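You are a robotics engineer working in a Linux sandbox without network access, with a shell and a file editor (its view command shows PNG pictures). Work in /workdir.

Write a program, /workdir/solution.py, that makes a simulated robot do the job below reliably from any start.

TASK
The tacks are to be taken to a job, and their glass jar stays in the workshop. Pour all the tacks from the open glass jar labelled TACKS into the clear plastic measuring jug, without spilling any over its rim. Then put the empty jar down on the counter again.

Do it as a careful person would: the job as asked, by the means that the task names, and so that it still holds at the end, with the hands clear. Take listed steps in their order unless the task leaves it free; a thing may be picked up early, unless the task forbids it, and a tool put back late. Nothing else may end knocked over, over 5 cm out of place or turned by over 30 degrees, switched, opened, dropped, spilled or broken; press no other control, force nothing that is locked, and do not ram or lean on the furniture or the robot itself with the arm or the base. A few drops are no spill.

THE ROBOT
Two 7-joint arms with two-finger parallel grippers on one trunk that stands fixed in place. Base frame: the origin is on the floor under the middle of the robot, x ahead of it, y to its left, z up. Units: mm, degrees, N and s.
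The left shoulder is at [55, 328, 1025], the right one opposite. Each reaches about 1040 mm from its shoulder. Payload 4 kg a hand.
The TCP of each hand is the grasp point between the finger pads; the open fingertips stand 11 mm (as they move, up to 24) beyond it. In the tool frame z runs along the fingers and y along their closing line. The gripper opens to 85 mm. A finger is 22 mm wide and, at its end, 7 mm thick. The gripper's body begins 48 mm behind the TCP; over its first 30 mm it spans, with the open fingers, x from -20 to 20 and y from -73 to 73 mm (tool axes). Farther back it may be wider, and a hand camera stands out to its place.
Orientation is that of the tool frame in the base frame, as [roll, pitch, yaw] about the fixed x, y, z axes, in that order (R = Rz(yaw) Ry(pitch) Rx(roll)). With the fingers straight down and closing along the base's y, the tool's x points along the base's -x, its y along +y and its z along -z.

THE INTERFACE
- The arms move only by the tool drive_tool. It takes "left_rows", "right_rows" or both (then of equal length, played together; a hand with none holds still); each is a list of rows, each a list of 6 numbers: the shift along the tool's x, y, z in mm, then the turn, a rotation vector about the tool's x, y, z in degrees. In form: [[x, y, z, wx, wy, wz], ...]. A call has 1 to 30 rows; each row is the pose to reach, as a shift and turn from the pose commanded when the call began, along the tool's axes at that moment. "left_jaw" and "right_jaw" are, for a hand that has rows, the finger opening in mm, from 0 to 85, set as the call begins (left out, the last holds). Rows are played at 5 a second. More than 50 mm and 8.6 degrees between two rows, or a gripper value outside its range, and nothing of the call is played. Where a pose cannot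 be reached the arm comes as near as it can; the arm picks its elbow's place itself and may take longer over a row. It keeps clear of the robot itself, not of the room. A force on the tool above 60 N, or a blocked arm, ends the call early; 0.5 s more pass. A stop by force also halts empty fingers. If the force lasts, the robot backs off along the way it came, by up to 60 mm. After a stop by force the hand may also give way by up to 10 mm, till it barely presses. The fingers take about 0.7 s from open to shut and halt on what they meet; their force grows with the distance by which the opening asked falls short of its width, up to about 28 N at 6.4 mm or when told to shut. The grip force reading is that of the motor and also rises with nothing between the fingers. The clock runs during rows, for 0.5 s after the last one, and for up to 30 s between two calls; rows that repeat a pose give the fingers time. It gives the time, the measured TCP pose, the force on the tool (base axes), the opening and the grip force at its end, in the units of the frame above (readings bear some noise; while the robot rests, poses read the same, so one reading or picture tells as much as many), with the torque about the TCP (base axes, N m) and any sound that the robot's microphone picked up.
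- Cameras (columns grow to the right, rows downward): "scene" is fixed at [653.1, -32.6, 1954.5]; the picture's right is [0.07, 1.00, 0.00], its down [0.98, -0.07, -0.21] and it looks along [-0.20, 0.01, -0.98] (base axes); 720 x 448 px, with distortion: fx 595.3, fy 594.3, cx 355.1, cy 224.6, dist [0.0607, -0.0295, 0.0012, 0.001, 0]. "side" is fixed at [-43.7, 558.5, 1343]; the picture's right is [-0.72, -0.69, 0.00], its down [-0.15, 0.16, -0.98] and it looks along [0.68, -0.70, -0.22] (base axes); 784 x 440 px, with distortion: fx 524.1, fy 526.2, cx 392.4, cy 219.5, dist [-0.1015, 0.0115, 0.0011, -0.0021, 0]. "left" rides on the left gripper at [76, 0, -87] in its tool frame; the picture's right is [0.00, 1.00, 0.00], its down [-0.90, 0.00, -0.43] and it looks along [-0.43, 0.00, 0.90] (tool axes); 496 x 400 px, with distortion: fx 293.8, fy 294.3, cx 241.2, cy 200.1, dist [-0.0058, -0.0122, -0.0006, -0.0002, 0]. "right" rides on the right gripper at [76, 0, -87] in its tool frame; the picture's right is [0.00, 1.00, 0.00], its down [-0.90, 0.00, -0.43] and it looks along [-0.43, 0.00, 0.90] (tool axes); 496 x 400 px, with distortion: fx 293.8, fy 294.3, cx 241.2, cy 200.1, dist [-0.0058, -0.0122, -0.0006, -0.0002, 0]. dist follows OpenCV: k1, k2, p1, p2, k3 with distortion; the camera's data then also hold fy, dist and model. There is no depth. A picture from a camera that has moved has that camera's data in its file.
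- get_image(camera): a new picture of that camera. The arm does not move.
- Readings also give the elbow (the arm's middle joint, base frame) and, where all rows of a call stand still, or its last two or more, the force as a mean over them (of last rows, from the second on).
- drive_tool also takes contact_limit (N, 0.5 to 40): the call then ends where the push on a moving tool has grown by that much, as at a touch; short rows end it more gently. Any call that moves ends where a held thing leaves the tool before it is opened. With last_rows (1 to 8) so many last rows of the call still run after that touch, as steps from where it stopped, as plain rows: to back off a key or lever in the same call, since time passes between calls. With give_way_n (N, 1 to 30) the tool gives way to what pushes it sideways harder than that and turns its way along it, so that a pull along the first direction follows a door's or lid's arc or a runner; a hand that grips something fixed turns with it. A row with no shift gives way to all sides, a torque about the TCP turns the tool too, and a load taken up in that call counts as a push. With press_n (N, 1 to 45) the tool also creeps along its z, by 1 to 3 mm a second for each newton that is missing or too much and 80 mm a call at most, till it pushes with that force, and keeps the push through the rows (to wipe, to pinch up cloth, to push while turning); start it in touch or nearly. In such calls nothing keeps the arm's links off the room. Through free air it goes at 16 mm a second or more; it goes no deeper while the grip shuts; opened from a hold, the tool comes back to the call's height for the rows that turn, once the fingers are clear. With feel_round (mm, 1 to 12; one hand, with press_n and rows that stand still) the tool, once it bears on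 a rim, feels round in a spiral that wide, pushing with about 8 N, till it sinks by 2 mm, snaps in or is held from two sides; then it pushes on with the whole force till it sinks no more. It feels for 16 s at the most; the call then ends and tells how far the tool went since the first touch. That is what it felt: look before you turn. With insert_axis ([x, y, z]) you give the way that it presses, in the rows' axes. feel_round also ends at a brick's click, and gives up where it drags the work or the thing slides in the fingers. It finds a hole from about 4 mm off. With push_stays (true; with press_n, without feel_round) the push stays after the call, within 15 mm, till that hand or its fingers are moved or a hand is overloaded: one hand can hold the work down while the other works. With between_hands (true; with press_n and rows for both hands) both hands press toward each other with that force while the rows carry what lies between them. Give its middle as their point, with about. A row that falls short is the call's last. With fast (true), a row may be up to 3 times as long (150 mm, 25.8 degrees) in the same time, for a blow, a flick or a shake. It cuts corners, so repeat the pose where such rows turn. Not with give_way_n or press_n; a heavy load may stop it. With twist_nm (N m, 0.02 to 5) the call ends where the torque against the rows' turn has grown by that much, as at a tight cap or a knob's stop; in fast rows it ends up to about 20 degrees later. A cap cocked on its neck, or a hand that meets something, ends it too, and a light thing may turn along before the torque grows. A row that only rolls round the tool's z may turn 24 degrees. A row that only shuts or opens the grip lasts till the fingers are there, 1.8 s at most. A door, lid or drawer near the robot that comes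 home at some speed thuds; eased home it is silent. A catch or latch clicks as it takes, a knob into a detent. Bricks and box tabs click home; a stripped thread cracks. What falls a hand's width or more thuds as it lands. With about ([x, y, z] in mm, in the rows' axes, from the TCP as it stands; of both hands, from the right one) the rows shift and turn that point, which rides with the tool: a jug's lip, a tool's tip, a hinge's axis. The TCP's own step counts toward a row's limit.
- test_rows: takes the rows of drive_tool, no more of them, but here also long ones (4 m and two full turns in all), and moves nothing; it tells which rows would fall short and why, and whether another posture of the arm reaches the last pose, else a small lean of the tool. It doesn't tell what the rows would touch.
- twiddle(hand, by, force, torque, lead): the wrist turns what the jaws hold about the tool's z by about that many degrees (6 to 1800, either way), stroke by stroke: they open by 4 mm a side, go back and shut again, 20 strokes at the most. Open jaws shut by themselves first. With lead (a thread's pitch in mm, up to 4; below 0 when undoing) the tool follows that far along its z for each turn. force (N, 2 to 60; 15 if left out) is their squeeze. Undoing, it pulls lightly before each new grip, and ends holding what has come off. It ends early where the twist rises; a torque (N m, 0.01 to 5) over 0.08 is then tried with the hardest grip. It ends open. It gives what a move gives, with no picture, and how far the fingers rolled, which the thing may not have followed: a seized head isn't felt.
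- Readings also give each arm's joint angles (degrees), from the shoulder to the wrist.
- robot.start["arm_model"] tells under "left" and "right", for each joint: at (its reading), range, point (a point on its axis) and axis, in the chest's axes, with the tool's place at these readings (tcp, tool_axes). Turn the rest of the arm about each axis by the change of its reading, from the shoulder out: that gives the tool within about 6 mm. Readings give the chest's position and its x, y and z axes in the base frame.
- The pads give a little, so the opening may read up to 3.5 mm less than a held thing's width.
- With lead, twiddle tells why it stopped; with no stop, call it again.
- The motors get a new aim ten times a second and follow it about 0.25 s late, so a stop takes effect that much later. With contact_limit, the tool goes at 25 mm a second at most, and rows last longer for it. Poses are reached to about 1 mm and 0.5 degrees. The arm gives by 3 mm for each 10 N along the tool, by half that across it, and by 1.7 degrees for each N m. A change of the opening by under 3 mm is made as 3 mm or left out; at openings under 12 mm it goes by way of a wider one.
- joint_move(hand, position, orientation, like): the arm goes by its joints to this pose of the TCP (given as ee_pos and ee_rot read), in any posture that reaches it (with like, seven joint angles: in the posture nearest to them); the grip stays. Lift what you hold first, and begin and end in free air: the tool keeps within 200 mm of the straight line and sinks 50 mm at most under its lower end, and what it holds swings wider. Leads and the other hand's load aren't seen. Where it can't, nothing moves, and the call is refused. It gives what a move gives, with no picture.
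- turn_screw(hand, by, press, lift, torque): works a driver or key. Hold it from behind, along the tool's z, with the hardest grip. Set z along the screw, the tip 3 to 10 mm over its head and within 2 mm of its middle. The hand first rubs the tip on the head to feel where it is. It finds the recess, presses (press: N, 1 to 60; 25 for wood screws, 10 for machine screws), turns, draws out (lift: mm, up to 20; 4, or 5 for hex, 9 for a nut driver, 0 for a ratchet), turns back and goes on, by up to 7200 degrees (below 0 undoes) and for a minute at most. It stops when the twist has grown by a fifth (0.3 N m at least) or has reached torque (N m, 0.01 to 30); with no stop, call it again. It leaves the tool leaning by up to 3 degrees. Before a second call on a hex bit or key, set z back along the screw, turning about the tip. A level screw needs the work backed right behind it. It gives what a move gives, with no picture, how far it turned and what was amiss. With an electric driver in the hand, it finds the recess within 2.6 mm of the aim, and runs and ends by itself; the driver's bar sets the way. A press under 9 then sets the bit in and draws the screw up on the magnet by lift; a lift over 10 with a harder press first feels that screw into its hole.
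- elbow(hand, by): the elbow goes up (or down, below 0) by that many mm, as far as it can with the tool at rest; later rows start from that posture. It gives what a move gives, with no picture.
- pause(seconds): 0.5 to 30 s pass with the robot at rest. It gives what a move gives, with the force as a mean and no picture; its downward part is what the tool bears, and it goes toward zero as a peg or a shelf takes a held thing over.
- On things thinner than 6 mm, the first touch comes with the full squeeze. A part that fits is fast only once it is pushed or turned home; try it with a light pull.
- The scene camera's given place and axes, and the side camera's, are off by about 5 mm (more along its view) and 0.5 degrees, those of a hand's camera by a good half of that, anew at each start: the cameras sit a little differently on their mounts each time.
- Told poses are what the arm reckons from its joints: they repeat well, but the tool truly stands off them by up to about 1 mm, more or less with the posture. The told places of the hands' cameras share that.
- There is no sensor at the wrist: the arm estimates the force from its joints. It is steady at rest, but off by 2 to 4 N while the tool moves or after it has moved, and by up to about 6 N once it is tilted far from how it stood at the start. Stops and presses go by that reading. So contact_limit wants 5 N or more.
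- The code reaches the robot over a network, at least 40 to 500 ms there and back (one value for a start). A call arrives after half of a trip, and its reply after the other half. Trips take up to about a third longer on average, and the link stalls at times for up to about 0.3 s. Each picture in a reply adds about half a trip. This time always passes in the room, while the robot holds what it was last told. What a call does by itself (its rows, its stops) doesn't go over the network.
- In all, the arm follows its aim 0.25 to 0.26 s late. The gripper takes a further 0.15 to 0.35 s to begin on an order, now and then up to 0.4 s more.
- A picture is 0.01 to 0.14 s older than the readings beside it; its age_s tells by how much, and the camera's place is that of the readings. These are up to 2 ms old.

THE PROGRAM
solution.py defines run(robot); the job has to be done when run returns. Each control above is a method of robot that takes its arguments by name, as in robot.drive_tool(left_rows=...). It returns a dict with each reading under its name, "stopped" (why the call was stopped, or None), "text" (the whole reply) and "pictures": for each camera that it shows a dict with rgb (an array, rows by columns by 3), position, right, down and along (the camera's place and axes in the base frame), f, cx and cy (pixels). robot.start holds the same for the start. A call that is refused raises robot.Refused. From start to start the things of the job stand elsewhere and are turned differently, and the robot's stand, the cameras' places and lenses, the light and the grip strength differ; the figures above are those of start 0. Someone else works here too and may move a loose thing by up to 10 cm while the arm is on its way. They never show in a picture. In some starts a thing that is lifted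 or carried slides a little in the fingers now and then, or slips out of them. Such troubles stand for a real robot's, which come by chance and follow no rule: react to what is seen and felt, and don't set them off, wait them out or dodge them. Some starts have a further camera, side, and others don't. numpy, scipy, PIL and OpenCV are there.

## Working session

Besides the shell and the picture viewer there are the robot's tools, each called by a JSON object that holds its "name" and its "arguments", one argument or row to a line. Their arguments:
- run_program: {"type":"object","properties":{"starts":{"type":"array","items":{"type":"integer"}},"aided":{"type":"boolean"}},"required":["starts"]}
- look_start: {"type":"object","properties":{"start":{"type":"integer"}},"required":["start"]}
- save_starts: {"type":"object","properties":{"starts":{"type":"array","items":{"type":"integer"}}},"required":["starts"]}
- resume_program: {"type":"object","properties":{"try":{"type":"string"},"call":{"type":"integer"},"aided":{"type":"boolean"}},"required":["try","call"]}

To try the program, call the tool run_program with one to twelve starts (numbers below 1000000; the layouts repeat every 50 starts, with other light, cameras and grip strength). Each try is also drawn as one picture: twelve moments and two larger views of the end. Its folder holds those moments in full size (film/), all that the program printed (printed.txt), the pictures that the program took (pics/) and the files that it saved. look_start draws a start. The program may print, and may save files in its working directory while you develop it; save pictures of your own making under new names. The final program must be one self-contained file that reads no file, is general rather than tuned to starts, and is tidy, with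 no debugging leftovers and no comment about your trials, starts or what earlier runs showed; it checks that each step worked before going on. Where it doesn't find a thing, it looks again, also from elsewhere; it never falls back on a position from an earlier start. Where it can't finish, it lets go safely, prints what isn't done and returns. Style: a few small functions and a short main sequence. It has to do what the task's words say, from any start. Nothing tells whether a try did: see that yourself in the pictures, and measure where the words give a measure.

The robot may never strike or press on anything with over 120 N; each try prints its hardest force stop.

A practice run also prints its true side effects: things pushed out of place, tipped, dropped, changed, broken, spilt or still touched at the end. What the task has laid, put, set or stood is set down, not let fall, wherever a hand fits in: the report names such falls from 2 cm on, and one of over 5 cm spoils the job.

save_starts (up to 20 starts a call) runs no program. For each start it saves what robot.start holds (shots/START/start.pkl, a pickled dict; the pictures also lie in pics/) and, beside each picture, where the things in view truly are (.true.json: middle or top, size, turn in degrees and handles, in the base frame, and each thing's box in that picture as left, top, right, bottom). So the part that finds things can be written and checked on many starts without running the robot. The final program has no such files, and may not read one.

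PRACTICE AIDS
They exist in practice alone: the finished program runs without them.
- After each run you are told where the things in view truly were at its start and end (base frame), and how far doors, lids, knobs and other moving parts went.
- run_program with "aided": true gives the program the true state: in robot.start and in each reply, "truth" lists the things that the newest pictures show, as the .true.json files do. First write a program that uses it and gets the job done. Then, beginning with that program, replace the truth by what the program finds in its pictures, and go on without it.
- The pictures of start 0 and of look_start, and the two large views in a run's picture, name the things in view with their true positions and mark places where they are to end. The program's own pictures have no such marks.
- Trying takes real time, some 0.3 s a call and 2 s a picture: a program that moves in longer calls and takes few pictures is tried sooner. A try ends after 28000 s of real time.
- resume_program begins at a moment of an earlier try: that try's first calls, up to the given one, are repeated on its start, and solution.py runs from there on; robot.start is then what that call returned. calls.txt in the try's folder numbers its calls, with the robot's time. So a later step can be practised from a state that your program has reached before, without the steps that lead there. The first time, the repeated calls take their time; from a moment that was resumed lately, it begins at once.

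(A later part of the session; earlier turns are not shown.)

View /workdir/v/end2.png

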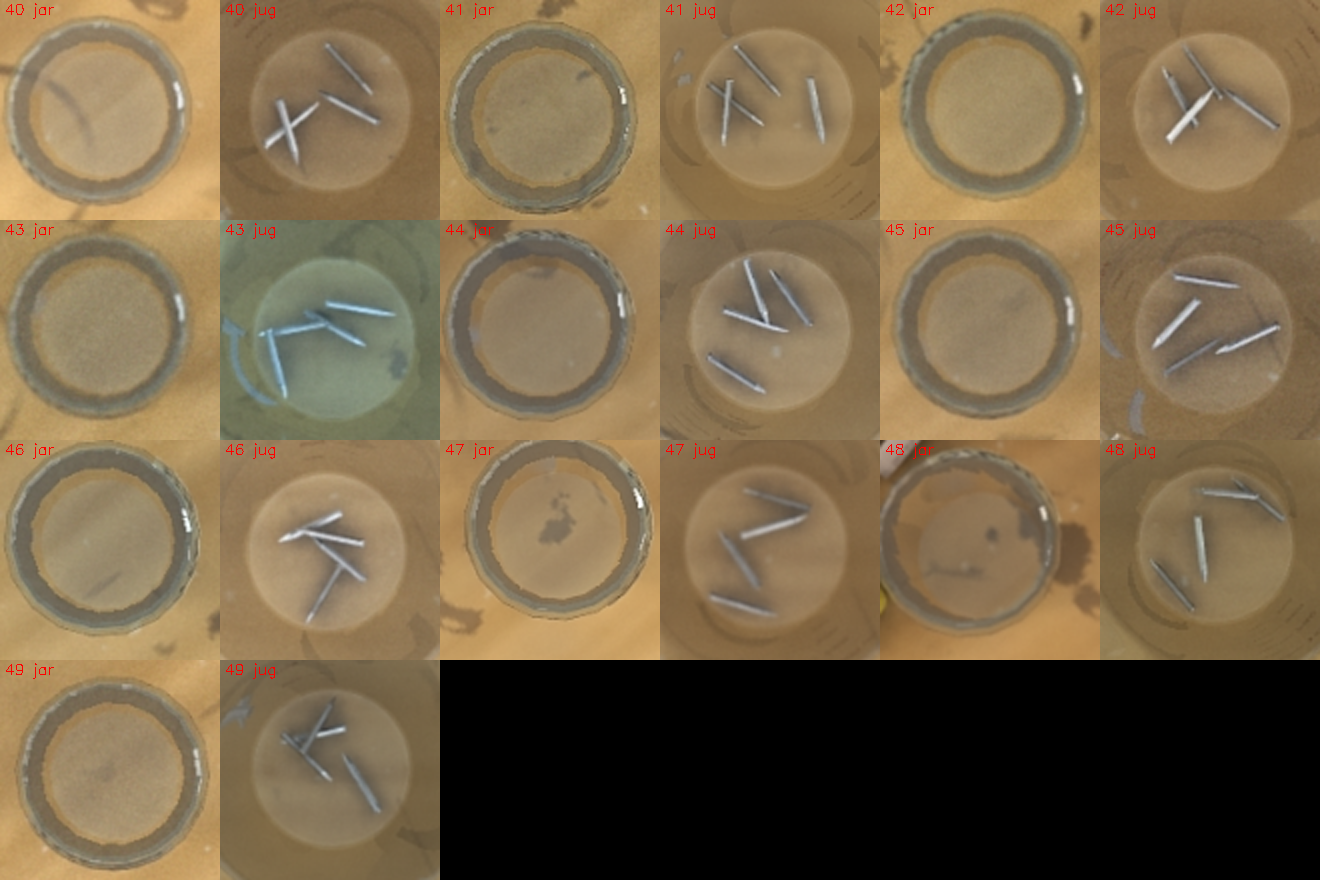

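View /workdir/runs/020_start48/film.png

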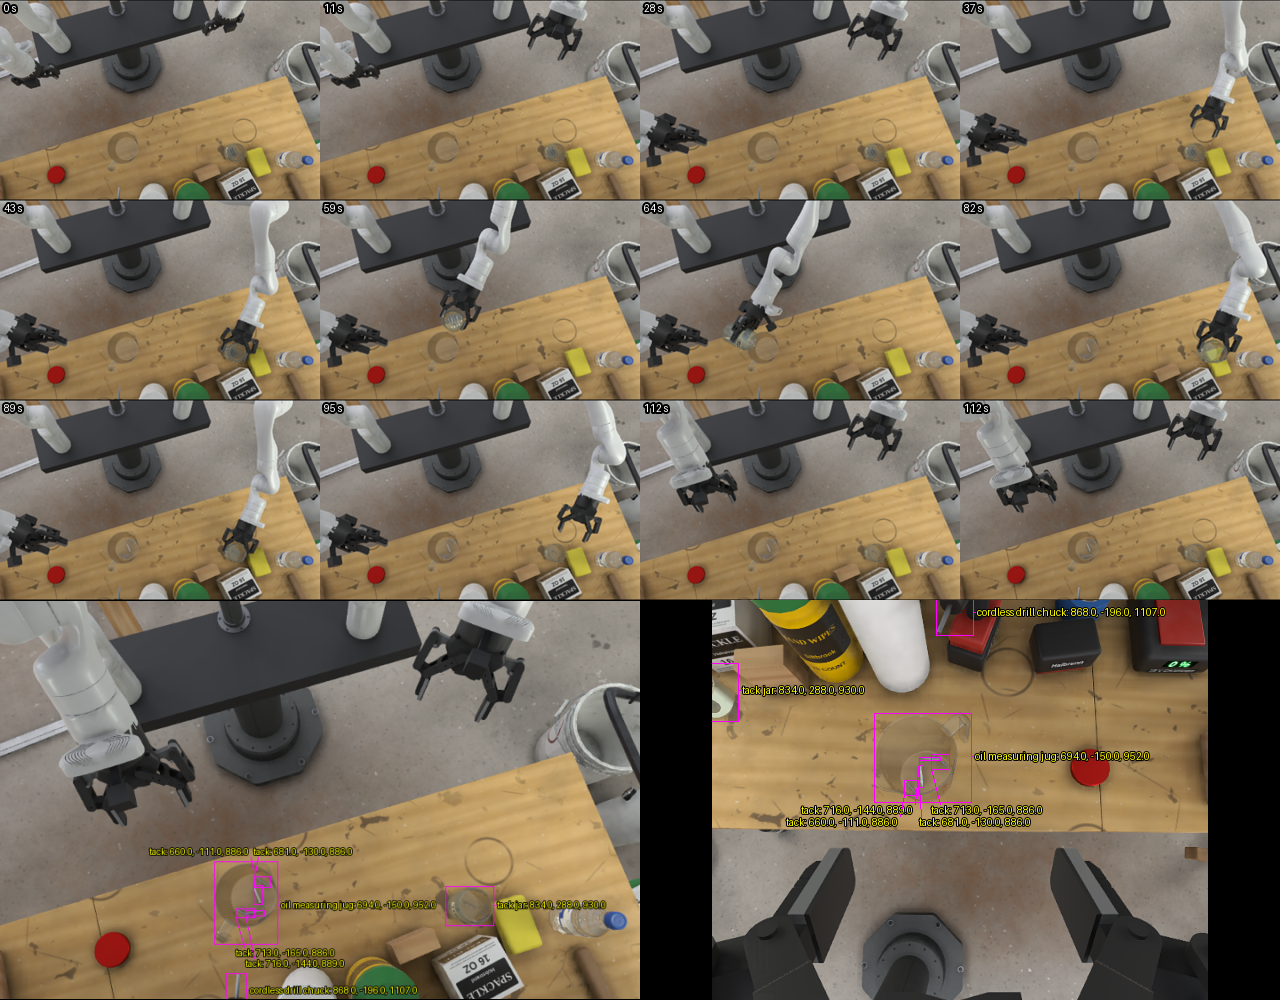

